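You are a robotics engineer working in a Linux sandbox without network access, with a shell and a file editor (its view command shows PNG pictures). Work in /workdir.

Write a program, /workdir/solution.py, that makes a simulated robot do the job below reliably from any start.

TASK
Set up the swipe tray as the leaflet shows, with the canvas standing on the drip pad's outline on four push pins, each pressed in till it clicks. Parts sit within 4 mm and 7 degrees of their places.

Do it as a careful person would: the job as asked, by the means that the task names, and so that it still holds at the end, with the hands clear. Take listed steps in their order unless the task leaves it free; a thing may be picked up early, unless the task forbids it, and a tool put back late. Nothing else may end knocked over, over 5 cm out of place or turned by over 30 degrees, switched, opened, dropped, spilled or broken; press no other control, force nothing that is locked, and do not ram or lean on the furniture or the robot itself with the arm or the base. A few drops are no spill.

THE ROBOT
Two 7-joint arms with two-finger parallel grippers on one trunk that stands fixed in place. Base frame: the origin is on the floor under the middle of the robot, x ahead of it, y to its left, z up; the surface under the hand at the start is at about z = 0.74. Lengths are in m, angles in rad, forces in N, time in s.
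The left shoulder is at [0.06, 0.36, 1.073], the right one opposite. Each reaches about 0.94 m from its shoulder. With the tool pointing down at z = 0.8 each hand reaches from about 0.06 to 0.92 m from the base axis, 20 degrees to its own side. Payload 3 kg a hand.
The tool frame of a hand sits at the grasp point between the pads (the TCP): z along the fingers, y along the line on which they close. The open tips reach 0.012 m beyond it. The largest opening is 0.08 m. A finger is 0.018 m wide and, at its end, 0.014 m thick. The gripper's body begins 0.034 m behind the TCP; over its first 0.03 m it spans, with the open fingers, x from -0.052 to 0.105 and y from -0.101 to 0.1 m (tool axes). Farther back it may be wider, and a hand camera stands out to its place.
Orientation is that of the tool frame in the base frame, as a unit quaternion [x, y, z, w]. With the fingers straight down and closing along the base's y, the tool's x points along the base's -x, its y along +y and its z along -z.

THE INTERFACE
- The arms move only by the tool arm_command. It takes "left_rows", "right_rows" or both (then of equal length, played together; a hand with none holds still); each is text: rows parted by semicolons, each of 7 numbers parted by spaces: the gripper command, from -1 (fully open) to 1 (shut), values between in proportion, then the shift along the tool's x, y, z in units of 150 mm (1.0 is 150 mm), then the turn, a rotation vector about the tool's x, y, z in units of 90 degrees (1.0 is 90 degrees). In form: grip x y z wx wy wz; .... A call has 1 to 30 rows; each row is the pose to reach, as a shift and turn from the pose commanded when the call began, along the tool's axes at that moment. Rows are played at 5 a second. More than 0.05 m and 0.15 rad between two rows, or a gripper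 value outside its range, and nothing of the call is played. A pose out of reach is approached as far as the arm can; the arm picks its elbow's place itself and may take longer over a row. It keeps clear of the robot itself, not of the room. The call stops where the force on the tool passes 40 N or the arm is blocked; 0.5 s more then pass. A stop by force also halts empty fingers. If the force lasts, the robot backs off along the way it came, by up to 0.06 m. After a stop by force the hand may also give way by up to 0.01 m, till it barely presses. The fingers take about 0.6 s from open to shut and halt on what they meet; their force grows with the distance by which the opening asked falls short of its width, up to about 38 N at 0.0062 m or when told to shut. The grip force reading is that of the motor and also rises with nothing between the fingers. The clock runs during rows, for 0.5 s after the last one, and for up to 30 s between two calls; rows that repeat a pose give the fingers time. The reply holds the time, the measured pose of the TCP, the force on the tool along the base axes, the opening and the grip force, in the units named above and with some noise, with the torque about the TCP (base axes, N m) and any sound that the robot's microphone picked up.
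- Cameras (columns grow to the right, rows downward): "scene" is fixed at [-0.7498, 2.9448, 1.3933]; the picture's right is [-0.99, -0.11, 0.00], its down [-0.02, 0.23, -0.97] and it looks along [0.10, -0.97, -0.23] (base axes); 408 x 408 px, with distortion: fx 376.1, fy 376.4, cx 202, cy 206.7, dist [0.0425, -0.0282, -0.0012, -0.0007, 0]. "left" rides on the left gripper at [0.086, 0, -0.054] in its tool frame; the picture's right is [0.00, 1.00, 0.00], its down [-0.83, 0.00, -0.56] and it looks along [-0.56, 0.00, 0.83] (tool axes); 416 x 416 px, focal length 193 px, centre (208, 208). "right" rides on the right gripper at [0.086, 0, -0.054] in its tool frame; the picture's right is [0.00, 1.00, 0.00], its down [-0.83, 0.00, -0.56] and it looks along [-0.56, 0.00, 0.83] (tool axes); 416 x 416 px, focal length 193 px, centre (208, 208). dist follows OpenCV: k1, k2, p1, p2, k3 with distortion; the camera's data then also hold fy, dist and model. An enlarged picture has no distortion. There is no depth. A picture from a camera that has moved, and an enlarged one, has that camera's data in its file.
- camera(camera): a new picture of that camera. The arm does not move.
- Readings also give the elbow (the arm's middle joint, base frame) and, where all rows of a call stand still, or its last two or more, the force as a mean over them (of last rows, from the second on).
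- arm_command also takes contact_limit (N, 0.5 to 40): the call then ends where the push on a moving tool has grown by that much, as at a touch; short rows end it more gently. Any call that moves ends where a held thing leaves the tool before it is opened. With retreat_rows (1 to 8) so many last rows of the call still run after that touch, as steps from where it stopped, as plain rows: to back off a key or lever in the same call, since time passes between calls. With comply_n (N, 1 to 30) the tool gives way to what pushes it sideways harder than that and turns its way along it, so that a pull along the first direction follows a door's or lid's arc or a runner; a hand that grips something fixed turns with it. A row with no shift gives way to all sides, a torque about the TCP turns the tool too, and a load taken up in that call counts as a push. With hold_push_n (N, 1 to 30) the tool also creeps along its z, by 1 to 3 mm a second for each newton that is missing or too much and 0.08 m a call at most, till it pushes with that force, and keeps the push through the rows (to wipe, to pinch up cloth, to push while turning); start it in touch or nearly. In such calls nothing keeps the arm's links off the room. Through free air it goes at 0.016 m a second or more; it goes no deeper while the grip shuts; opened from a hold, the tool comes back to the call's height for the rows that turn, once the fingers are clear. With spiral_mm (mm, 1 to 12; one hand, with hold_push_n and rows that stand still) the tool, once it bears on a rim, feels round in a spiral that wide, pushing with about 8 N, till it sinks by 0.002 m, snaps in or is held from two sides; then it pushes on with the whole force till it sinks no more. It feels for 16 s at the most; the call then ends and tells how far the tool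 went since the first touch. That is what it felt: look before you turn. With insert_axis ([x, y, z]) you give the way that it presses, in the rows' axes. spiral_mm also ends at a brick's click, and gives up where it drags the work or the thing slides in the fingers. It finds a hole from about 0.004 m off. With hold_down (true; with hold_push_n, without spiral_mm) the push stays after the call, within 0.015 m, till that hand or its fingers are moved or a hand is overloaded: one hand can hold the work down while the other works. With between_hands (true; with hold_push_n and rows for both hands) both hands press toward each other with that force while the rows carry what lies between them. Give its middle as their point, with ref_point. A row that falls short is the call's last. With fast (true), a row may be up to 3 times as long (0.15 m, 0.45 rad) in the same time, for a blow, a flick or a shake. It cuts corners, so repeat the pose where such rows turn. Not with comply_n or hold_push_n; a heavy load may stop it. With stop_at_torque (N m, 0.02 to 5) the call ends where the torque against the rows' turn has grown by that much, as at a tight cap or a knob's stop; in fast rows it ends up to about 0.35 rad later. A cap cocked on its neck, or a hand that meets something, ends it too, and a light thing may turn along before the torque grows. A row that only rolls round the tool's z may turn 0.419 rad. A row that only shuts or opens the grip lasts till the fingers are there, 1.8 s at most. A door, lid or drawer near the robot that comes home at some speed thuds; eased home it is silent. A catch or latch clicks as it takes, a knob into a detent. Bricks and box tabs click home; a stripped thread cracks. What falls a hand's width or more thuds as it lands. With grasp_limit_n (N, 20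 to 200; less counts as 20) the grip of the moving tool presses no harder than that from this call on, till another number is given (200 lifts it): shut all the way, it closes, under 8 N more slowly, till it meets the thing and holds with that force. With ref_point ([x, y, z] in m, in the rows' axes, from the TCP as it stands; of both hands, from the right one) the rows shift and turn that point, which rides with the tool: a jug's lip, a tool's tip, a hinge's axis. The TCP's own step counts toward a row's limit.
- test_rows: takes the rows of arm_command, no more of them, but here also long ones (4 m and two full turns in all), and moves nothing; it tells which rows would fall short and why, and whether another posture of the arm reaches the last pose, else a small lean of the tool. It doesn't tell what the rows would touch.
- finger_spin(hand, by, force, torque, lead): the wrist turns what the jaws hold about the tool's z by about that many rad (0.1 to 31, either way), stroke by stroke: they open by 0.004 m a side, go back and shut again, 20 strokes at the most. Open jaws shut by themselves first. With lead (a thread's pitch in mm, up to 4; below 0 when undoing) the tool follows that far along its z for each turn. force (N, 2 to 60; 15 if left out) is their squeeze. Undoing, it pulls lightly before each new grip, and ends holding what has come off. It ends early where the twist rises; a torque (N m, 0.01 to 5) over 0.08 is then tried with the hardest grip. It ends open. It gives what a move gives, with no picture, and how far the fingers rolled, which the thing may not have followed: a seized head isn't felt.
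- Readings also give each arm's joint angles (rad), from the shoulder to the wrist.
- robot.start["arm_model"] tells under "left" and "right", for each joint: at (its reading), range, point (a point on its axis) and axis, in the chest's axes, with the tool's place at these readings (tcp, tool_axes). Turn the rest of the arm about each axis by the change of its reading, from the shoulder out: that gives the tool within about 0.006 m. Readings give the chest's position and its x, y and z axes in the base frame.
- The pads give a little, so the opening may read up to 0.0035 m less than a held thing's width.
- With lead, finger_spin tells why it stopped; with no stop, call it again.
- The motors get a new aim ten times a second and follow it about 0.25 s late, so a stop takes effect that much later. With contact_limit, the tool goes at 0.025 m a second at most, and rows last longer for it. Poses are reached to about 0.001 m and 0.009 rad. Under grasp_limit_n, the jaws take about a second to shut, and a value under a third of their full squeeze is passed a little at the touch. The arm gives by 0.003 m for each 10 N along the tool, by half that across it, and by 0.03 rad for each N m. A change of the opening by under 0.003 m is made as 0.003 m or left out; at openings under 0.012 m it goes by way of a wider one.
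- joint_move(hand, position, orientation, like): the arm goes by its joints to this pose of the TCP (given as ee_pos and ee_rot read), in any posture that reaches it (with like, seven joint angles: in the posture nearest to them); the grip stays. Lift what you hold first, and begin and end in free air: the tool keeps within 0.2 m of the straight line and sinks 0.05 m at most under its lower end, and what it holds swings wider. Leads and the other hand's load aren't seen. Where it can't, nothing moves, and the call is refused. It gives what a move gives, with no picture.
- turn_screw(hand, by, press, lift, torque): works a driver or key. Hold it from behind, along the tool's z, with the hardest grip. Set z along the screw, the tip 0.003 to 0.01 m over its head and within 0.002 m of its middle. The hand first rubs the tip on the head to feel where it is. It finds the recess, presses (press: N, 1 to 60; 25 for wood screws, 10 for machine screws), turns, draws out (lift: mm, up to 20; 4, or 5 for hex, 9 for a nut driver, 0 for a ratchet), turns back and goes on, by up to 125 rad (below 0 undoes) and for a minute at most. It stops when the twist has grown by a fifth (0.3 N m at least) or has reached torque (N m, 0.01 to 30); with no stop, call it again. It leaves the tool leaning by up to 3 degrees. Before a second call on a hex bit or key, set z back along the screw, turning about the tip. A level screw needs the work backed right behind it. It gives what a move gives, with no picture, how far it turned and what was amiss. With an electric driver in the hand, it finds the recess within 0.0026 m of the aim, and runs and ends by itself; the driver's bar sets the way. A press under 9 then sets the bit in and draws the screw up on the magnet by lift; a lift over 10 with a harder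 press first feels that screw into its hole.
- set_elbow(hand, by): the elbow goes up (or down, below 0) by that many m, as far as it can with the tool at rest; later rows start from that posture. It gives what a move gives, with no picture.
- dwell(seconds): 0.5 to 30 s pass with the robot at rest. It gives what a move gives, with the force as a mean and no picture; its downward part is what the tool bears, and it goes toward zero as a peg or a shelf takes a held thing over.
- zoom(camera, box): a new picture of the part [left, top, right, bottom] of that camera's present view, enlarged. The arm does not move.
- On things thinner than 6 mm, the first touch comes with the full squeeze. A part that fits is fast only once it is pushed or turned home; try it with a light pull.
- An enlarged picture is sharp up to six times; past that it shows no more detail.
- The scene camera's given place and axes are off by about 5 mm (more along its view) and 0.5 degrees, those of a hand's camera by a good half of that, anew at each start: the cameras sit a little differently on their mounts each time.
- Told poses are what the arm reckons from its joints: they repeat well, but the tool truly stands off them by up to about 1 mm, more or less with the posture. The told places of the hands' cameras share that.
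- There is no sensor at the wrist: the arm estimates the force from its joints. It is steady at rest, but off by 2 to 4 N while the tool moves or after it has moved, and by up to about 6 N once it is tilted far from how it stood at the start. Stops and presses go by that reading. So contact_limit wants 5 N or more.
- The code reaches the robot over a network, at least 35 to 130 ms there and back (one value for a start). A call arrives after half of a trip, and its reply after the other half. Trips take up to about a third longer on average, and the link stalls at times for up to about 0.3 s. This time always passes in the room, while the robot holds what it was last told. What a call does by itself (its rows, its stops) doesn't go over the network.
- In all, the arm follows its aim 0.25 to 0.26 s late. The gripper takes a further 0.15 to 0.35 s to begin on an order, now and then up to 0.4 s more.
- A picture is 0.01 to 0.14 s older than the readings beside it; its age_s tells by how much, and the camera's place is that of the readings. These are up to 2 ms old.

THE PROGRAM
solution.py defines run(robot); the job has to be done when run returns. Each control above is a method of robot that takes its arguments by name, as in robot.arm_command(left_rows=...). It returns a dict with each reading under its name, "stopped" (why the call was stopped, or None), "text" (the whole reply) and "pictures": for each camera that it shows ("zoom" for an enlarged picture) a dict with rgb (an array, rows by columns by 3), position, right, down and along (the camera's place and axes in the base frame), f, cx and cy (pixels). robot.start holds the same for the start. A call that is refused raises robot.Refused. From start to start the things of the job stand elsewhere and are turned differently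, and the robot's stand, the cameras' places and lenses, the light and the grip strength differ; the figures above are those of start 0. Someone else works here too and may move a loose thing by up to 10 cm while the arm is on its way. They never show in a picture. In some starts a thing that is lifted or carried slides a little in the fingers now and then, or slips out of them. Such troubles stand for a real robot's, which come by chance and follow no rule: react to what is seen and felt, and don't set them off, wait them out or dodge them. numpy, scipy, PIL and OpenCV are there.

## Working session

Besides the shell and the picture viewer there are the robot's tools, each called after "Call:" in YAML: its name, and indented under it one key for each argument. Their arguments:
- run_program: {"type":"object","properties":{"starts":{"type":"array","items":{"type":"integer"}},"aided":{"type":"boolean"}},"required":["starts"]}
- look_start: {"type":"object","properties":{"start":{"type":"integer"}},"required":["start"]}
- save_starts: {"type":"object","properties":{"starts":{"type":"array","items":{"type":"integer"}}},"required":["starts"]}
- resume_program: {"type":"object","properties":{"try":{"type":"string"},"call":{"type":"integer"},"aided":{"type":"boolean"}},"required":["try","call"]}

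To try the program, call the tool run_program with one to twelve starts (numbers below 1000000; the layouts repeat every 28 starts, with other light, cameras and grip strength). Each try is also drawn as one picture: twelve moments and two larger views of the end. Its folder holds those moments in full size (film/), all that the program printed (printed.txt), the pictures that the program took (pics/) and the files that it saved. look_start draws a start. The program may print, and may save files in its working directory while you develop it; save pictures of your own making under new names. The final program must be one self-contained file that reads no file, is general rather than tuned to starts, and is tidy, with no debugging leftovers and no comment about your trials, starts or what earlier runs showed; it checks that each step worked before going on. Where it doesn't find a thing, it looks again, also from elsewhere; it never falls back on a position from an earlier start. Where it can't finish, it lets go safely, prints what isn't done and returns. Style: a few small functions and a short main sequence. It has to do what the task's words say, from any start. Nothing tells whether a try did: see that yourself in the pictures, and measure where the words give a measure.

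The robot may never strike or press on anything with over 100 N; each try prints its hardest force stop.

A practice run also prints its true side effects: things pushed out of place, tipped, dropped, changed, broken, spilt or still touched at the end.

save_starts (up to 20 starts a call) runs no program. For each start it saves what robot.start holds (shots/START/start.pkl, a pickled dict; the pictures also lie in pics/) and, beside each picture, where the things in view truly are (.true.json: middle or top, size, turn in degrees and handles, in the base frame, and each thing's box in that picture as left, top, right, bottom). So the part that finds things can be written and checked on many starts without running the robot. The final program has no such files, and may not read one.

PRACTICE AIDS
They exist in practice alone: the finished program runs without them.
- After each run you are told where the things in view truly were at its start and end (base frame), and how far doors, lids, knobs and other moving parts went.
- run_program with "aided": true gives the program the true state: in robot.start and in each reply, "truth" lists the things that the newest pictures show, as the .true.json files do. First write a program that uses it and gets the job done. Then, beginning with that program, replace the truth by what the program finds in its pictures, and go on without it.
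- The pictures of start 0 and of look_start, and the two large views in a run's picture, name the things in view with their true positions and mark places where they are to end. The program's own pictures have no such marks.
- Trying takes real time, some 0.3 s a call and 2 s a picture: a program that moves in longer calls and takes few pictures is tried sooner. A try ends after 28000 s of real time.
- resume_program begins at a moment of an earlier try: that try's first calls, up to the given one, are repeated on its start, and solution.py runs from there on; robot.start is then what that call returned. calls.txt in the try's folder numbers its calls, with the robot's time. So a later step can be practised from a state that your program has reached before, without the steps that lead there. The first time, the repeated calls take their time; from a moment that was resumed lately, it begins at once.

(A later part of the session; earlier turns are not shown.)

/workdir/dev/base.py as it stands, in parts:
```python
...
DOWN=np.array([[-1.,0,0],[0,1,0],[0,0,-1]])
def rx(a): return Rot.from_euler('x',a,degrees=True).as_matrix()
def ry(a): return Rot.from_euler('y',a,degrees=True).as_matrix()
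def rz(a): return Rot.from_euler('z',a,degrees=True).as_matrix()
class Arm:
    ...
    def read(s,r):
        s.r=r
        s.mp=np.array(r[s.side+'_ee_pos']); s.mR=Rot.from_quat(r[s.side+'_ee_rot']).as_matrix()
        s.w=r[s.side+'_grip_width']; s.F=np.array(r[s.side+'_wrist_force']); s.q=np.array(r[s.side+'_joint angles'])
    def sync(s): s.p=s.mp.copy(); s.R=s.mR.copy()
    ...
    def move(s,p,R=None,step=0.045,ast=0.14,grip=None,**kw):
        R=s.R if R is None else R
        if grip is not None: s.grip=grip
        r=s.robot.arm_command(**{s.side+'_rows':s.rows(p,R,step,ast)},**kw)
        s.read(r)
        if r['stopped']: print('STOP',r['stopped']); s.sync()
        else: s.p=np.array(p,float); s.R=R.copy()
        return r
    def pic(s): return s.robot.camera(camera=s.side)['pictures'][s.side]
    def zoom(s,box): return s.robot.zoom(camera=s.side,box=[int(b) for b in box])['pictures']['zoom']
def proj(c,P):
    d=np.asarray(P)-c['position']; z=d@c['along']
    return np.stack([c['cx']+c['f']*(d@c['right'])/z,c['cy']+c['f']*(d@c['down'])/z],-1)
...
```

View /tmp/a.png

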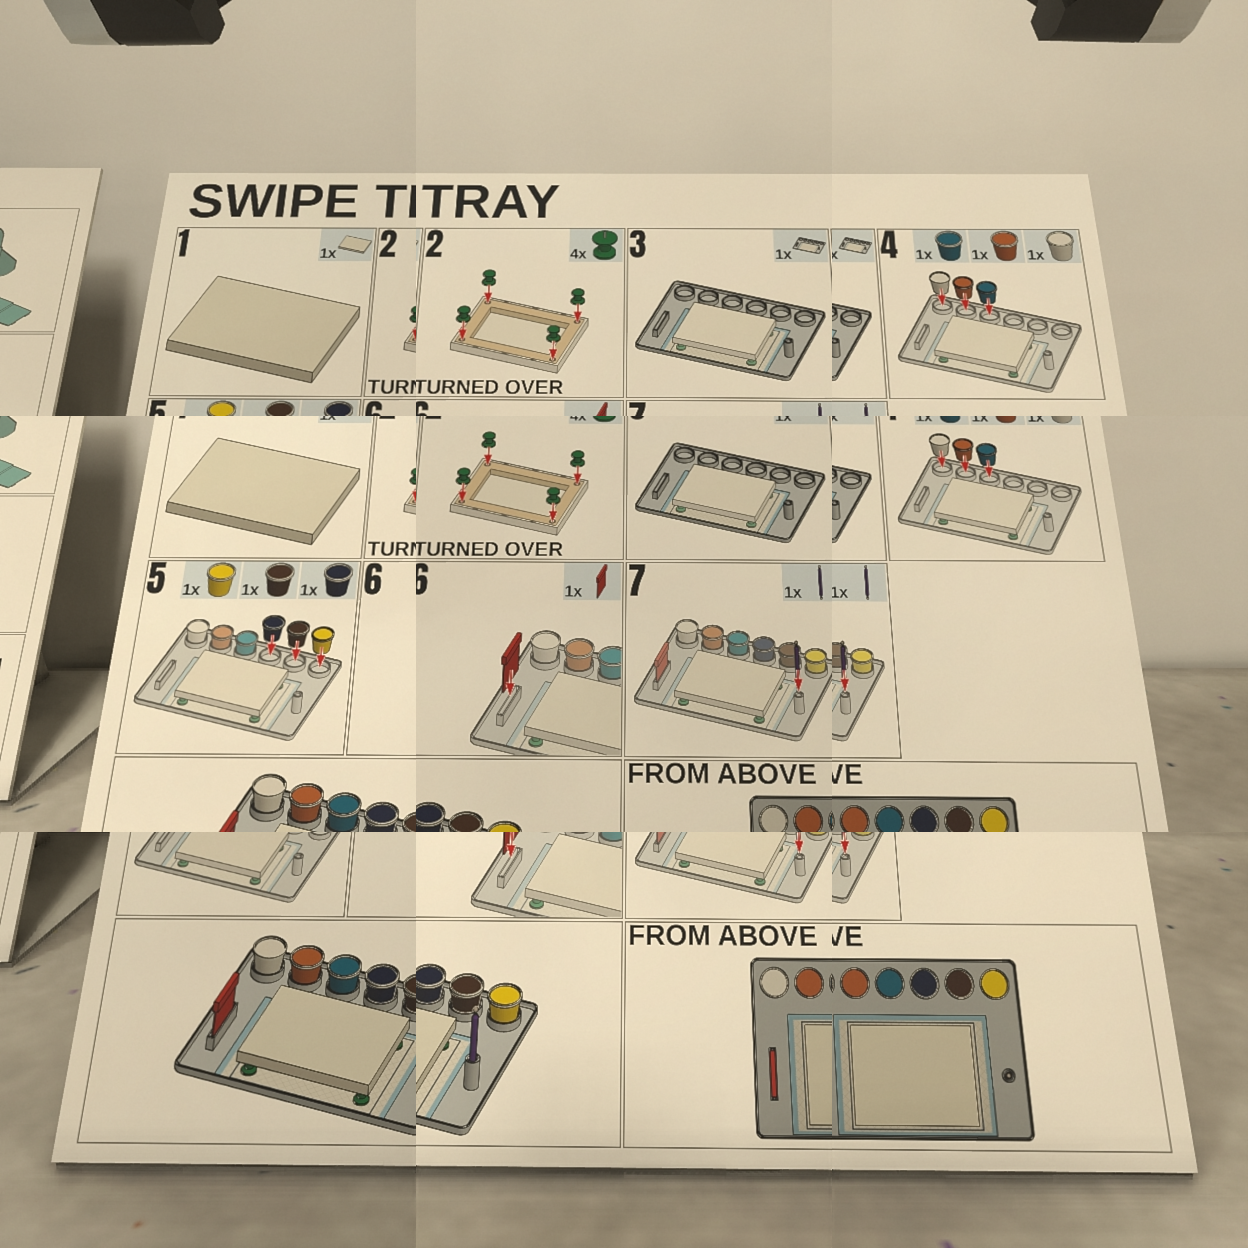

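View /workdir/runs/005_start0/film.png

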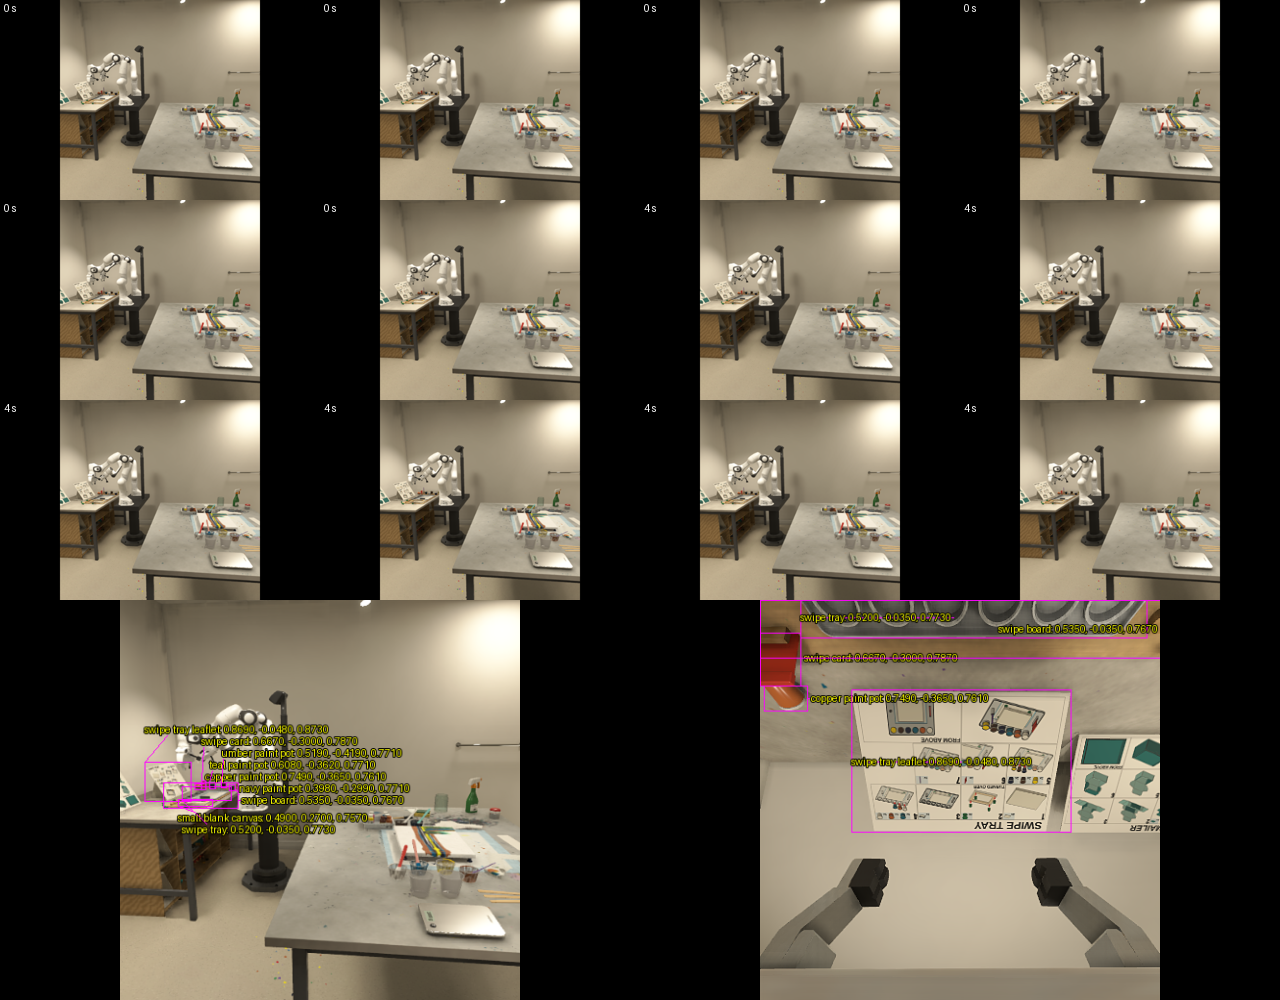

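```bash
cd /workdir; cat >> dev/base.py <<'E'
CAMP=np.array([0.086,0,-0.054]); CAMR=np.array([[0,1,0],[-0.827,0,-0.562],[-0.562,0,0.827]]).T
def unit(v): v=np.asarray(v,float); return v/np.linalg.norm(v)
def campose(eye,target,down):
    a=unit(np.array(target)-eye); r=unit(np.cross(down,a)); d=np.cross(a,r)
    R=Rot.from_matrix(np.column_stack([r,d,a])@CAMR.T).as_matrix()
    return np.array(eye)-R@CAMP,R
def jmove(s,p,R,like=None):
    kw={} if like is None else {'like':[float(x) for x in like]}
    r=s.robot.joint_move(hand=s.side,position=[float(x) for x in p],orientation=[float(x) for x in Rot.from_matrix(R).as_quat()],**kw)
    s.read(r); s.sync(); return r
Arm.jmove=jmove
def zoomat(s,c,P,half):
    u,v=np.clip(proj(c,P),half,416-half); return s.zoom([u-half,v-half,u+half,v+half])
Arm.zoomat=zoomat
E
cat > dev/t1.py <<'E'
def run(robot):
    L=Arm(robot,'left'); R=Arm(robot,'right')
    L.move([0.5,0.2,1.05],DOWN)
    p,Rr=campose([0.5,-0.25,1.1],[0.5,0.2,1.1],[0,0,1]); 
    p,Rr=np.array([0.5,-0.2,1.12]),rx(55)@rz(90)@DOWN
    r=R.move(p,Rr); print(r['text'])
    out=[]
    for yaw,g in ((0,-1),(90,-1),(90,1),(-90,-0.3),(45,0.4)):
        r=L.move([0.5,0.2,1.05],rz(yaw)@DOWN,grip=g); r=L.move(L.p,step=1)
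        c=R.pic()
        z=R.zoomat(c,[0.5,0.2,1.15],80)
        z2=R.zoomat(c,[0.5,0.2,1.08],35)
        print(yaw,L.mp,L.w)
        out.append((L.mp,L.mR,c,z,z2))
    pickle.dump(out,open('grip.pkl','wb'))
E
cat dev/base.py dev/t1.py > solution.py
```

```text
(no output)
```

Call:
run_program:
  starts: [0]

```text
start 0: the program ran to its end; ended at 23 s after 27 calls; force stops 0; side effects: none; picture: runs/006_start0/film.png
truly, at the start (base frame, m): small blank canvas middle [0.49, 0.27, 0.757], turned 0.0 degrees; white paint pot middle [0.516, -0.283, 0.771], turned 25.0 degrees; copper paint pot middle [0.749, -0.365, 0.761], turned 46.0 degrees; teal paint pot middle [0.608, -0.362, 0.771], turned -77.0 degrees; navy paint pot middle [0.398, -0.299, 0.771], turned -76.0 degrees; umber paint pot middle [0.519, -0.419, 0.771], turned 114.0 degrees; swipe card middle [0.667, -0.3, 0.787], turned 0.0 degrees; dotting stylus middle [0.665, -0.396, 0.814], turned -90.0 degrees; giant push pin middle [0.512, 0.399, 0.752], turned 14.0 degrees; giant push pin middle [0.652, 0.423, 0.752], turned 70.0 degrees; giant push pin middle [0.671, 0.253, 0.761], turned -122.0 degrees; giant push pin middle [0.719, 0.332, 0.756], turned -25.0 degrees; swipe tray middle [0.52, -0.035, 0.773], turned -90.0 degrees; swipe board middle [0.535, -0.035, 0.767], turned -90.0 degrees; swipe tray leaflet middle [0.869, -0.048, 0.873], turned -91.0 degrees
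truly, at the end (base frame, m): small blank canvas middle [0.49, 0.27, 0.757], turned 0.0 degrees; copper paint pot middle [0.749, -0.365, 0.761], turned 46.0 degrees; teal paint pot middle [0.608, -0.362, 0.771], turned -77.0 degrees; navy paint pot middle [0.398, -0.299, 0.771], turned -76.0 degrees; umber paint pot middle [0.519, -0.419, 0.771], turned 114.0 degrees; swipe card middle [0.667, -0.3, 0.787], turned 0.0 degrees; giant push pin middle [0.512, 0.399, 0.752], turned 14.0 degrees; giant push pin middle [0.652, 0.423, 0.752], turned 70.0 degrees; giant push pin middle [0.671, 0.253, 0.761], turned -122.0 degrees; giant push pin middle [0.719, 0.332, 0.756], turned -25.0 degrees; swipe tray middle [0.52, -0.035, 0.773], turned -90.0 degrees; swipe board middle [0.535, -0.035, 0.767], turned -90.0 degrees
time: 4.5
left_ee_pos: [0.4999, 0.1997, 1.0501]
left_ee_rot: [0.001, 1.0, 0.0, 0.001]
left_wrist_force: [-0.1, -0.5, 0.7]
left_wrist_torque: [0.05, 0.11, -0.06]
left_grip_width: 0.0801
left_gripper_force: 0.1
left_joint angles: [0.141, -0.218, 0.202, 2.367, 0.051, 0.99, 0.309]
left_elbow: [0.068, 0.342, 1.3989]
right_ee_pos: [0.4995, -0.2001, 1.12]
right_ee_rot: [-0.626, 0.628, 0.326, 0.329]
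right_wrist_force: [0.2, 0.2, -0.2]
right_wrist_torque: [-0.04, 0.16, -0.02]
right_grip_width: 0.0801
right_gripper_force: 0.0
right_joint angles: [0.316, -0.302, -0.257, 2.416, 0.993, 1.176, -1.986]
right_elbow: [0.05, -0.385, 1.3981]
right joints allow a turn about the tool's z of: [4.014, -2.967]
chest position: [0.0001, -0.0003, 1.073]
chest axes: [[1.0, 0.0, -0.0001], [0.0, 1.0, 0.0001], [0.0001, -0.0001, 1.0]]
0 [0.4998 0.1998 1.0501] 0.0801
90 [0.4998 0.1998 1.05  ] 0.0801
90 [0.4998 0.1998 1.0499] 0.0
-90 [0.4998 0.1995 1.0501] 0.052
45 [0.4999 0.2001 1.0498] 0.024
```

```bash
cd /workdir; ls . runs/006_start0; python3 -c "
import cv2,glob,numpy as np
f=sorted(glob.glob('runs/006_start0/pics/*.png'))[3:]
im=[cv2.imread(x) for x in f]
m=np.vstack([np.hstack(im[i:12:3]) for i in range(3)])
cv2.imwrite('/tmp/a.png',m)"
```

```text
.:
dev
pics
runs
shots
solution.py
start0

runs/006_start0:
calls.txt
film
film.png
grip.pkl
pics
printed.txt
solution.py
```

View /tmp/a.png

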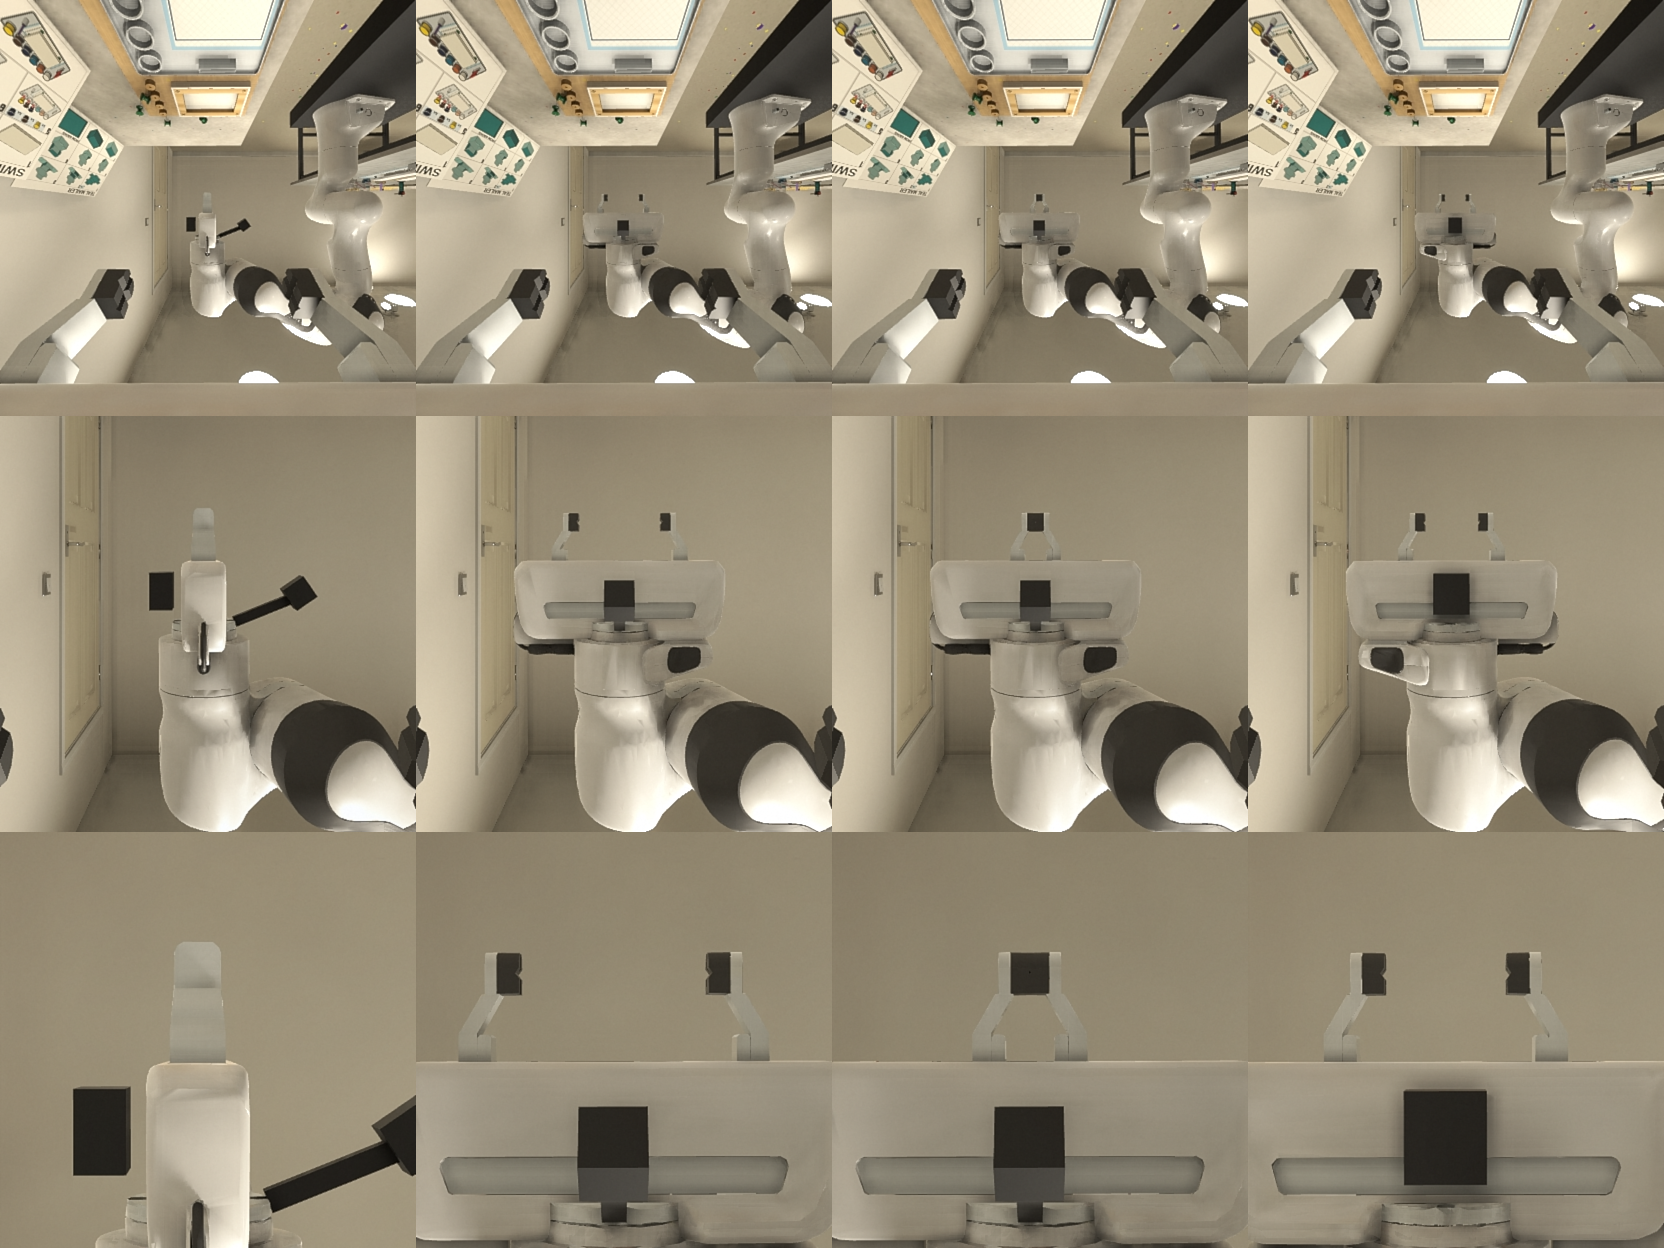

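```bash
cd /workdir; cat > dev/vw.py <<'E'
import sys; sys.path.insert(0,'/workdir/dev')
from base import *
import json,glob
def load(path):
    c={k:np.array(v) if isinstance(v,list) else v for k,v in json.load(open(path[:-4]+'.json')).items()}
    c['rgb']=cv2.imread(path)[:,:,::-1].copy(); return c
def rect(c,O,ex,ey,xr,yr,res,grid=0.01):
    xs=np.arange(xr[0],xr[1],res); ys=np.arange(yr[0],yr[1],res)
    P=np.array(O)+xs[None,:,None]*np.array(ex)+ys[:,None,None]*np.array(ey)
    uv=proj(c,P).astype(np.float32)-0.5
    im=cv2.remap(np.ascontiguousarray(c['rgb'][:,:,::-1]),uv[...,0],uv[...,1],cv2.INTER_CUBIC)
    if grid:
        o=im.copy()
        for k in range(int(np.ceil(xr[0]/grid)),int(xr[1]/grid)+1):
            x=int(round((k*grid-xr[0])/res)); cv2.line(o,(x,0),(x,len(ys)),(0,0,255) if k%5==0 else (255,255,0),1); cv2.putText(im,'%g'%round(k*grid*1000),(x+1,10),0,0.3,(0,255,255))
        for k in range(int(np.ceil(yr[0]/grid)),int(yr[1]/grid)+1):
            y=int(round((k*grid-yr[0])/res)); cv2.line(o,(0,y),(len(xs),y),(0,0,255) if k%5==0 else (255,255,0),1); cv2.putText(im,'%g'%round(k*grid*1000),(0,y-1),0,0.3,(0,255,255))
        im=cv2.addWeighted(im,0.75,o,0.25,0)
    return im
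E
python3 -c "
from dev.vw import *
o=pickle.load(open('runs/006_start0/grip.pkl','rb'))
p,R,c,z,z2=o[0]
a=rect(z,p,R[:,0],R[:,2],(-.07,.13),(-.22,.03),0.00025)
p,R,c,z,z2=o[1]
b=rect(z,p,R[:,1],R[:,2],(-.115,.115),(-.22,.03),0.00025)
cv2.imwrite('/tmp/a.png',np.hstack([a,b]))
p,R,c,z,z2=o[0]
a=rect(z2,p,R[:,0],R[:,2],(-.06,.03),(-.06,.02),0.000125,0.005)
p,R,c,z,z2=o[3]
b=rect(z2,p,R[:,1],R[:,2],(-.06,.06),(-.06,.02),0.000125,0.005)
cv2.imwrite('/tmp/b.png',np.hstack([a,b]))
"
```

```text
(no output)
```

View /tmp/a.png

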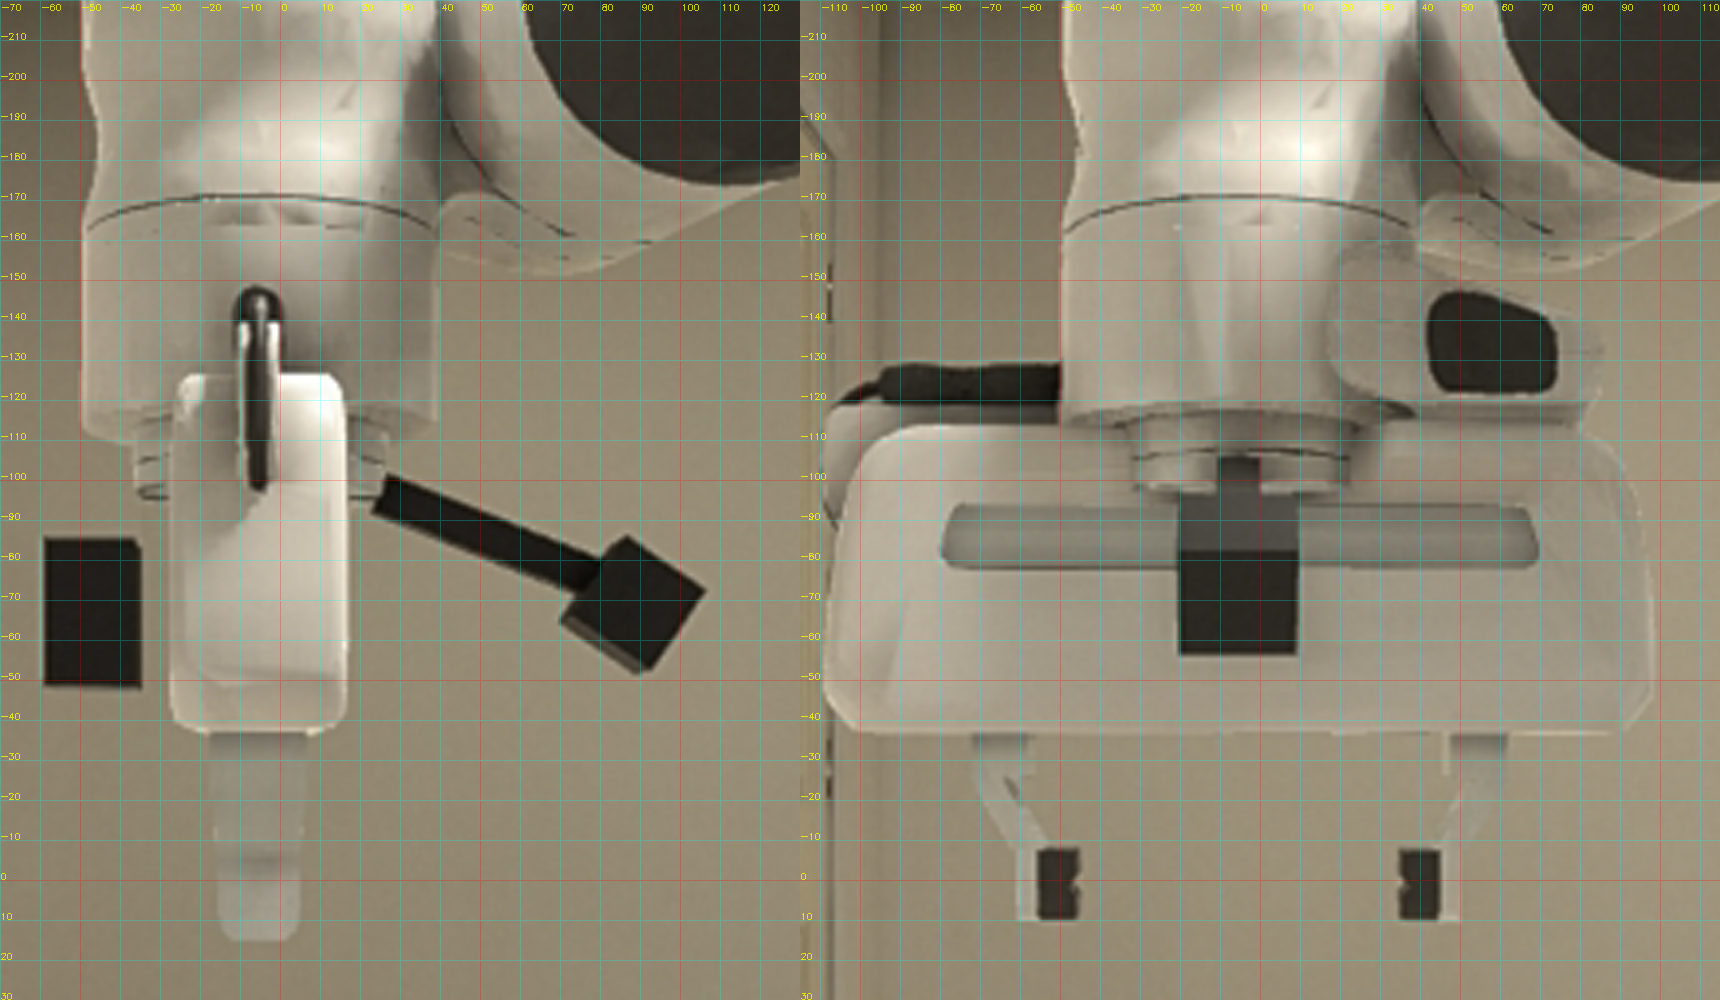

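View /tmp/b.png

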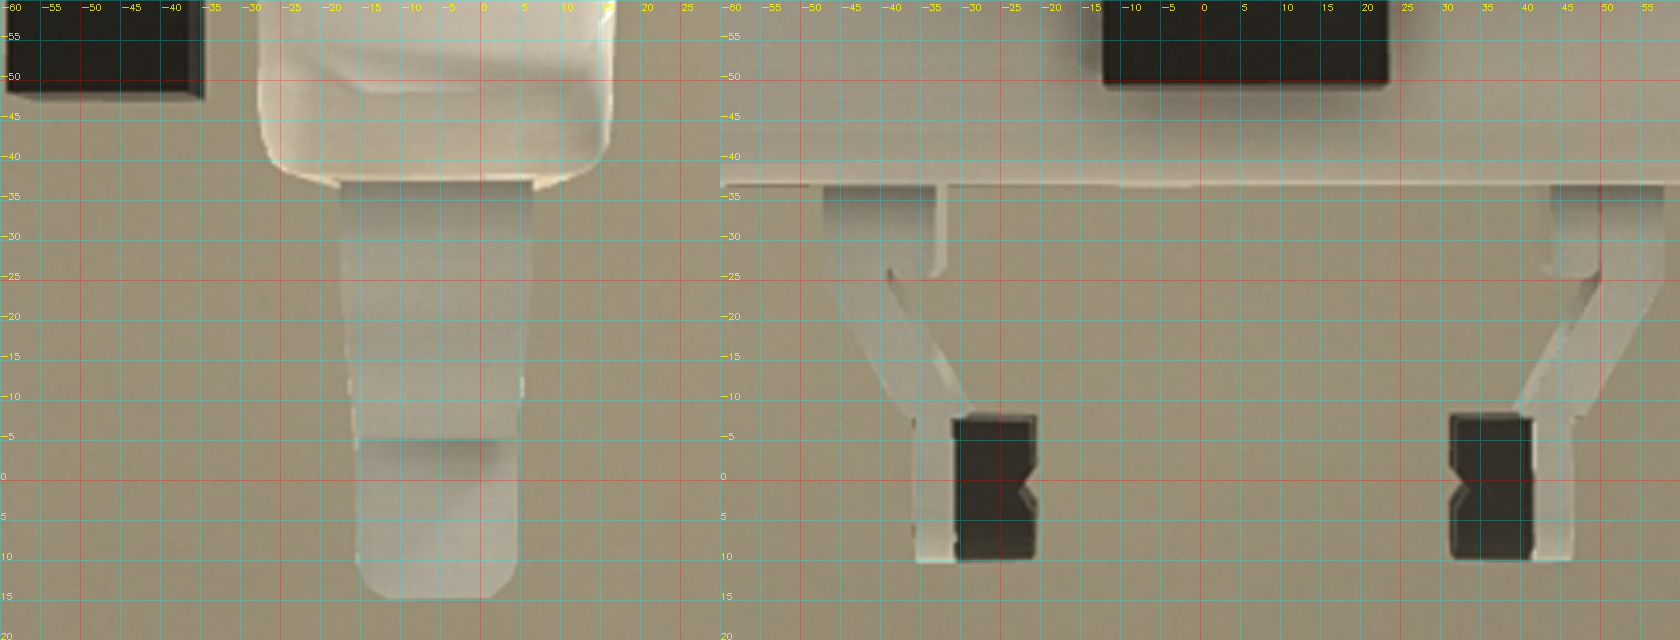

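```bash
cd /workdir; python3 -c "
from dev.vw import *
np.set_printoptions(precision=4,suppress=True,linewidth=200)
for s in range(28):
    d=pickle.load(open(f'shots/{s}/start.pkl','rb'))
    o=''
    for h in ('left','right'):
        c=d['pictures'][h]; R=Rot.from_quat(d[h+'_ee_rot']).as_matrix(); p=np.array(d[h+'_ee_pos'])
        if s<8: o+=f\"{R.T@(c['position']-p)} {R.T@c['along']} {c['f']} {c.get('dist','')} {c['rgb'].shape[:2]} \"
        else: o+=f\"{(R.T@(c['position']-p)).round(3)} {c['f']} {c.get('dist','')} \"
    print(s,o,d['chest position'],d['pictures']['scene']['position'].round(1))
"
python3 - <<'E'
import json,numpy as np
for s in range(28):
    T={}
    for c in ('left','right','scene'):
        for t in json.load(open(f'/workdir/shots/{s}/pics/000_{c}.true.json'))['things']:
            T[(t['name'],tuple(t['centre']))]=t
    tr=[t for t in T.values() if t['name']=='swipe tray'][0]; o=np.array(tr['centre'])
    f=lambda t:'(%d,%d|%d,%d)'%(*((np.array(t['centre'])-o)[:2]*1000).round(),t['yaw'],t['tilt'])
    print(s,o[:2],tr['yaw'],'cv',*[f(t) for t in T.values() if 'canvas' in t['name']],'lf',*[f(t) for t in T.values() if 'leaflet' in t['name']],'pins',*[f(t) for t in T.values() if 'pin' in t['name']],*[t['name'][:3]+f(t) for t in T.values() if 'pot' in t['name'] and (t['tilt']>0 or t['centre'][2]<0.77)], set(t['name'] for t in T.values() if not any(k in t['name'] for k in ('pot','pin','swipe','canvas','stylus'))) or '')
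E
cat > dev/t1.py <<'E'
def run(robot):
    L=Arm(robot,'left'); R=Arm(robot,'right')
    out={}
    # pin lying, seen from above, and the canvas hole
    L.move([0.50,0.37,0.86],ry(15)@DOWN)
    c=L.pic(); out['pin']=L.zoomat(c,[0.512,0.399,0.752],35); out['hole']=L.zoomat(c,[0.578,0.333,0.766],35); out['hole2']=L.zoomat(c,[0.402,0.333,0.766],35)
    L.move([0.62,0.30,0.80],ry(-25)@DOWN)
    c=L.pic(); out['pinup']=L.zoomat(c,[0.719,0.332,0.756],35); out['pin2']=L.zoomat(c,[0.671,0.253,0.761],35); out['sock']=L.zoomat(c,[0.645,0.295,0.755],45)
    L.move([0.55,0.27,0.95],ry(15)@DOWN)
    c=L.pic(); out['canvas']=L.zoomat(c,[0.49,0.27,0.766],110)
    L.move([0.5,0.35,1.05],DOWN)
    R.move([0.58,-0.035,1.0],ry(15)@DOWN)
    c=R.pic(); out['tray']=c
    out['tube']=R.zoomat(c,[0.50,-0.195,0.78],35); out['slot']=R.zoomat(c,[0.50,0.125,0.76],50);out['wells']=R.zoomat(c,[0.62,-0.035,0.76],50)
    R.move([0.60,-0.33,0.95],ry(-10)@DOWN)
    c=R.pic(); out['card']=R.zoomat(c,[0.667,-0.33,0.8],65); out['lying']=R.zoomat(c,[0.749,-0.365,0.761],35)
    pickle.dump(out,open('o.pkl','wb'))
E
cat dev/base.py dev/t1.py > solution.py
```

```text
0 [ 0.0864 -0.0009 -0.0544] [-0.5604 -0.0007  0.8281] 193.2  (416, 416) [ 0.0862 -0.0009 -0.0554] [-0.5613 -0.0018  0.8275] 193.2  (416, 416)  [-0.0, -0.0002, 1.073] [-0.7  2.9  1.4]
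1 [ 0.0865 -0.001  -0.0541] [-0.5634  0.0025  0.8262] 193.2  (416, 416) [ 0.0866 -0.0009 -0.0551] [-0.5624  0.0003  0.8267] 193.2  (416, 416)  [-0.0, 0.0002, 1.0729] [-0.7  2.1  2.3]
2 [ 0.0861 -0.0009 -0.0543] [-0.5618 -0.0011  0.8272] 193.2  (416, 416) [ 0.0866 -0.001  -0.0554] [-0.5627 -0.001   0.8266] 193.2  (416, 416)  [0.0, 0.0002, 1.073] [-0.7  2.1  2.3]
3 [ 0.0863 -0.0006 -0.054 ] [-0.5639 -0.0014  0.8258] 193.2  (416, 416) [ 0.0864 -0.0008 -0.0553] [-0.5635 -0.0015  0.8261] 193.2  (416, 416)  [-0.0001, -0.0001, 1.0731] [-0.1  1.9  2.1]
4 [ 0.0864 -0.0005 -0.0542] [-0.5643  0.0003  0.8256] 193.2  (416, 416) [ 0.0865 -0.0005 -0.0556] [-0.5645 -0.0009  0.8255] 193.2  (416, 416)  [-0.0, -0.0001, 1.0731] [-0.8  3.   1.3]
5 [ 0.0867 -0.0006 -0.0542] [-0.5641 -0.0006  0.8258] 193.2  (416, 416) [ 0.0864 -0.001  -0.0555] [-0.5632  0.0002  0.8263] 193.2  (416, 416)  [0.0, -0.0001, 1.0731] [-1.9  2.   1.4]
6 [ 0.0868 -0.0004 -0.0537] [-0.5648  0.0003  0.8253] 193.2  (416, 416) [ 0.0865 -0.0008 -0.0556] [-0.5638  0.0001  0.826 ] 193.2  (416, 416)  [0.0002, -0.0, 1.0732] [-0.8  2.9  1.7]
7 [ 0.0867 -0.0008 -0.0541] [-0.5603 -0.0009  0.8282] 193.2  (416, 416) [ 0.0861 -0.0008 -0.0556] [-0.5606 -0.0002  0.8281] 193.2  (416, 416)  [0.0001, -0.0002, 1.073] [-0.5  1.9  2.1]
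8 [ 0.087 -0.    -0.054] 193.2  [ 0.086 -0.001 -0.055] 193.2   [0.0003, -0.0, 1.073] [-0.8  2.   2.3]
9 [ 0.087 -0.001 -0.054] 193.2  [ 0.086 -0.001 -0.055] 193.2   [-0.0, -0.0002, 1.0729] [-1.6  2.2  1.5]
10 [ 0.087 -0.001 -0.054] 193.2  [ 0.087 -0.001 -0.055] 193.2   [0.0, 0.0001, 1.0729] [-1.4  2.8  1.3]
11 [ 0.086 -0.    -0.054] 193.2  [ 0.086 -0.001 -0.056] 193.2   [-0.0, -0.0001, 1.0729] [-1.4  2.2  1.5]
12 [ 0.087 -0.001 -0.054] 193.2  [ 0.086 -0.001 -0.055] 193.2   [0.0001, -0.0, 1.0731] [-0.9  2.5  2.3]
13 [ 0.086 -0.001 -0.054] 193.2  [ 0.087 -0.001 -0.055] 193.2   [0.0001, 0.0, 1.0729] [-0.3  2.   1.9]
14 [ 0.086 -0.001 -0.054] 193.2  [ 0.086 -0.001 -0.055] 193.2   [0.0002, 0.0001, 1.0729] [-0.9  2.2  2.3]
15 [ 0.087 -0.001 -0.054] 193.2  [ 0.087 -0.001 -0.055] 193.2   [-0.0001, 0.0, 1.0729] [-0.1 -0.   1.5]
16 [ 0.087 -0.001 -0.054] 193.2  [ 0.087 -0.001 -0.055] 193.2   [0.0001, 0.0, 1.0732] [-1.1  1.7  2. ]
17 [ 0.086 -0.001 -0.054] 193.2  [ 0.086 -0.001 -0.056] 193.2   [-0.0, -0.0001, 1.073] [-0.4  2.8  1.8]
18 [ 0.087 -0.001 -0.054] 193.2  [ 0.086 -0.001 -0.055] 193.2   [0.0, -0.0001, 1.073] [-0.4  2.2  1.8]
19 [ 0.087 -0.001 -0.054] 193.2  [ 0.086 -0.001 -0.055] 193.2   [0.0, 0.0001, 1.073] [-0.5  2.   1.9]
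20 [ 0.087 -0.    -0.054] 193.2  [ 0.086 -0.001 -0.055] 193.2   [-0.0001, -0.0, 1.073] [-1.   2.6  2.3]
21 [ 0.087 -0.001 -0.054] 193.2  [ 0.087 -0.001 -0.055] 193.2   [0.0001, -0.0002, 1.0729] [-0.6  2.   2. ]
22 [ 0.086 -0.001 -0.054] 193.2  [ 0.087 -0.001 -0.055] 193.2   [-0.0001, -0.0001, 1.073] [-1.1  2.9  1.5]
23 [ 0.086 -0.001 -0.054] 193.2  [ 0.086 -0.001 -0.055] 193.2   [0.0001, 0.0, 1.0729] [-0.1  2.4  2.1]
24 [ 0.086 -0.001 -0.054] 193.2  [ 0.087 -0.001 -0.056] 193.2   [-0.0, 0.0001, 1.0731] [-0.5  2.   1.8]
25 [ 0.086 -0.001 -0.054] 193.2  [ 0.086 -0.001 -0.055] 193.2   [-0.0002, 0.0001, 1.0731] [-0.1 -0.   1.5]
26 [ 0.086 -0.001 -0.054] 193.2  [ 0.086 -0.001 -0.055] 193.2   [0.0003, 0.0, 1.073] [-2.   2.3  1.6]
27 [ 0.086 -0.    -0.054] 193.2  [ 0.087 -0.001 -0.055] 193.2   [0.0, -0.0, 1.0728] [-0.1 -0.   1.5]
0 [ 0.52  -0.035] -90.0 cv (-30,305|0,0) lf (349,-13|-91,0) pins (-8,434|14,94) (132,458|70,94) (151,288|-122,94) (199,367|-25,180) cop(229,-330|46,80) 
1 [ 0.42  -0.085] -90.0 cv (-33,345|-76,0) lf (340,-50|-87,0) pins (189,437|61,180) (125,328|-90,0) (242,239|118,94) (88,450|116,180) whi(-126,-434|129,0) yel(97,-455|-176,80) 
2 [ 0.47  -0.035] -90.0 cv (-40,292|177,0) lf (350,-11|-92,0) pins (231,296|10,94) (98,351|-35,94) (203,56|1,94) (163,366|173,94) umb(31,-461|174,80) 
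3 [ 0.42  -0.035] -90.0 cv (-49,383|-100,0) lf (352,-39|-102,0) pins (231,158|164,94) (182,447|3,94) (57,481|144,94) (221,301|23,94) tea(163,-457|8,80) 
4 [0.52  0.015] -90.0 cv (-8,350|-177,0) lf (328,-63|-89,0) pins (-4,245|145,94) (164,490|-90,94) (175,-25|-28,94) (200,62|-27,180) 
5 [0.52  0.115] -90.0 cv (-32,341|-60,0) lf (352,-21|-77,0) pins (165,276|35,94) (125,425|64,66) (239,415|-118,94) (172,159|-176,94) whi(155,-457|175,80) 
6 [0.57  0.065] -90.0 cv (-103,313|-95,0) lf (310,-49|-93,0) pins (17,426|130,94) (21,227|81,94) (172,229|-61,94) (50,318|-41,94) nav(-53,-458|180,80) 
7 [0.57  0.015] -90.0 cv (-23,355|-21,0) lf (353,-28|-91,0) pins (91,459|16,94) (155,360|-12,94) (166,185|-147,94) (217,444|32,180) whi(226,-359|-15,80) umb(-34,-456|-144,80) yel(-176,-454|-16,80) 
8 [ 0.62  -0.035] -90.0 cv (-60,323|-169,0) lf pins (125,375|-90,0) (162,278|-169,94) (190,412|46,66) (100,271|158,94) yel(-94,-461|157,80) 
9 [0.42  0.015] -90.0 cv (-15,413|62,4) lf (339,-27|-91,0) pins (-9,262|142,94) (176,298|-23,94) (-72,221|-32,94) (229,138|110,94) nav(-91,-462|-5,80) umb(8,-456|2,80) 
10 [0.57  0.015] -90.0 cv (-30,305|0,0) lf (332,-46|-85,0) pins (166,233|-111,94) (3,474|-129,94) (117,370|-123,0) (195,125|-19,94) 
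11 [ 0.52  -0.035] -90.0 cv (-93,354|-91,0) lf (344,-23|-92,0) pins (97,447|96,180) (158,381|62,94) (166,146|-144,94) (253,240|129,94) 
12 [ 0.52  -0.085] -90.0 cv (-47,340|-136,0) lf (305,-1|-88,0) pins (202,363|5,94) (196,402|10,94) (97,495|108,94) (150,228|-53,94) tea(221,-427|54,80) 
13 [ 0.47  -0.035] -90.0 cv (-30,305|0,0) lf (318,-50|-94,0) pins (157,398|52,94) (125,328|-90,0) (125,281|-90,0) (143,229|43,90) tea(130,-458|171,80) 
14 [0.47  0.115] -90.0 cv (-30,305|0,0) lf (299,-7|-91,0) pins (116,258|-139,94) (121,457|60,180) (100,304|113,94) (157,227|-136,94) tea(139,-453|47,80) 
15 [ 0.62  -0.035] -90.0 cv (-60,298|-175,0) lf pins (149,239|-164,94) (212,134|7,94) (13,447|74,94) (195,373|14,66) 
16 [ 0.52  -0.035] -90.0 cv (-39,402|-161,0) lf (335,-52|-85,0) pins (225,334|-34,180) (-45,242|52,94) (-116,248|-177,94) (86,264|104,94) 
17 [ 0.57  -0.085] -90.0 cv (-30,305|0,0) lf (345,9|-100,0) pins (169,92|-33,94) (150,325|170,94) (207,266|17,180) (-15,453|111,180) whi(229,-274|73,80) umb(-34,-459|-178,80) 
18 [0.47  0.065] -90.0 cv (-30,305|0,0) lf (341,27|-91,0) pins (44,422|129,66) (176,126|-168,94) (168,331|8,94) (195,254|11,180) tea(165,-458|-4,80) 
19 [ 0.52  -0.035] -90.0 cv (-49,323|82,0) lf (327,-45|-86,0) pins (170,204|15,94) (139,389|18,97) (90,391|88,94) (196,326|-173,94) tea(129,-458|18,80) 
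20 [0.52  0.015] -90.0 cv (-73,357|-117,0) lf (309,-2|-92,0) pins (155,228|-2,94) (97,359|-167,94) (225,291|-169,94) (100,214|-168,94) 
21 [0.52  0.065] -90.0 cv (-70,353|56,0) lf (311,-27|-91,0) pins (193,159|1,94) (156,432|-170,94) (115,209|-89,94) (216,277|-37,94) whi(73,-460|174,80) tea(175,-456|-8,80) 
22 [0.62  0.065] -90.0 cv (-74,302|12,0) lf (320,-70|-91,0) pins (103,270|73,94) (103,338|-19,94) (243,207|-164,94) (196,259|-162,180) tea(175,-457|178,80) 
23 [0.42  0.065] -90.0 cv (-30,305|0,0) lf (346,0|-99,0) pins (212,179|78,39) (2,425|123,66) (96,359|180,94) (156,268|-58,94) umb(152,-458|166,80) 
24 [ 0.57  -0.085] -90.0 cv (-88,320|75,0) lf (310,39|-87,0) pins (210,340|8,180) (115,259|74,94) (56,326|-136,94) (160,426|105,94) umb(-43,-459|-172,80) 
25 [ 0.52  -0.035] -90.0 cv (-53,368|149,0) lf (346,-12|-75,0) pins (169,337|0,94) (169,166|-3,94) (152,267|-101,94) (121,210|-115,96) whi(-43,-457|47,80) tea(68,-456|-4,80) 
26 [ 0.52  -0.035] -90.0 cv (-30,305|0,0) lf (327,23|-88,0) pins (214,380|-30,94) (163,231|180,94) (196,337|48,180) (-15,479|-19,94) tea(120,-459|174,80) umb(-13,-460|160,80) 
27 [ 0.52  -0.085] -90.0 cv (-9,340|91,0) lf (343,37|-82,0) pins (105,290|-153,97) (263,281|38,94) (157,307|42,94) (125,234|-90,0) yel(-106,-461|-170,80) 
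```

Call:
run_program:
  starts: [0]

```text
start 0: the program ran to its end; ended at 11 s after 23 calls; force stops 0; side effects: none; picture: runs/007_start0/film.png
truly, at the start (base frame, m): small blank canvas middle [0.49, 0.27, 0.757], turned 0.0 degrees; white paint pot middle [0.516, -0.283, 0.771], turned 25.0 degrees; copper paint pot middle [0.749, -0.365, 0.761], turned 46.0 degrees; teal paint pot middle [0.608, -0.362, 0.771], turned -77.0 degrees; navy paint pot middle [0.398, -0.299, 0.771], turned -76.0 degrees; umber paint pot middle [0.519, -0.419, 0.771], turned 114.0 degrees; swipe card middle [0.667, -0.3, 0.787], turned 0.0 degrees; dotting stylus middle [0.665, -0.396, 0.814], turned -90.0 degrees; giant push pin middle [0.512, 0.399, 0.752], turned 14.0 degrees; giant push pin middle [0.652, 0.423, 0.752], turned 70.0 degrees; giant push pin middle [0.671, 0.253, 0.761], turned -122.0 degrees; giant push pin middle [0.719, 0.332, 0.756], turned -25.0 degrees; swipe tray middle [0.52, -0.035, 0.773], turned -90.0 degrees; swipe board middle [0.535, -0.035, 0.767], turned -90.0 degrees; swipe tray leaflet middle [0.869, -0.048, 0.873], turned -91.0 degrees
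truly, at the end (base frame, m): small blank canvas middle [0.528, 0.296, 0.757], turned 0.0 degrees; white paint pot middle [0.516, -0.283, 0.771], turned 25.0 degrees; copper paint pot middle [0.749, -0.365, 0.761], turned 46.0 degrees; teal paint pot middle [0.608, -0.362, 0.771], turned -77.0 degrees; navy paint pot middle [0.398, -0.299, 0.771], turned -76.0 degrees; umber paint pot middle [0.519, -0.419, 0.771], turned 114.0 degrees; swipe card middle [0.667, -0.3, 0.787], turned 0.0 degrees; dotting stylus middle [0.665, -0.396, 0.814], turned -90.0 degrees; giant push pin middle [0.512, 0.399, 0.752], turned 14.0 degrees; giant push pin middle [0.652, 0.423, 0.752], turned 70.0 degrees; giant push pin middle [0.671, 0.253, 0.761], turned -122.0 degrees; giant push pin middle [0.719, 0.332, 0.756], turned -25.0 degrees; swipe board middle [0.535, -0.035, 0.767], turned -90.0 degrees; swipe tray middle [0.52, -0.035, 0.773], turned -90.0 degrees; swipe tray leaflet middle [0.869, -0.048, 0.873], turned -91.0 degrees
```

```bash
cd /workdir; python3 -c "
from dev.vw import *
o=pickle.load(open('runs/007_start0/o.pkl','rb'))
im=[np.ascontiguousarray(c['rgb'][::-1,::-1,::-1]) for c in o.values()]
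for i,k in zip(im,o): cv2.putText(i,k,(5,15),0,0.6,(0,0,255),1)
im=[im[i] for i in (0,1,3,4,5,6,7,8,9,10,11,12)]
cv2.imwrite('/tmp/a.png',np.vstack([np.hstack(im[i:i+4]) for i in (0,4,8)]))
"
```

```text
(no output)
```

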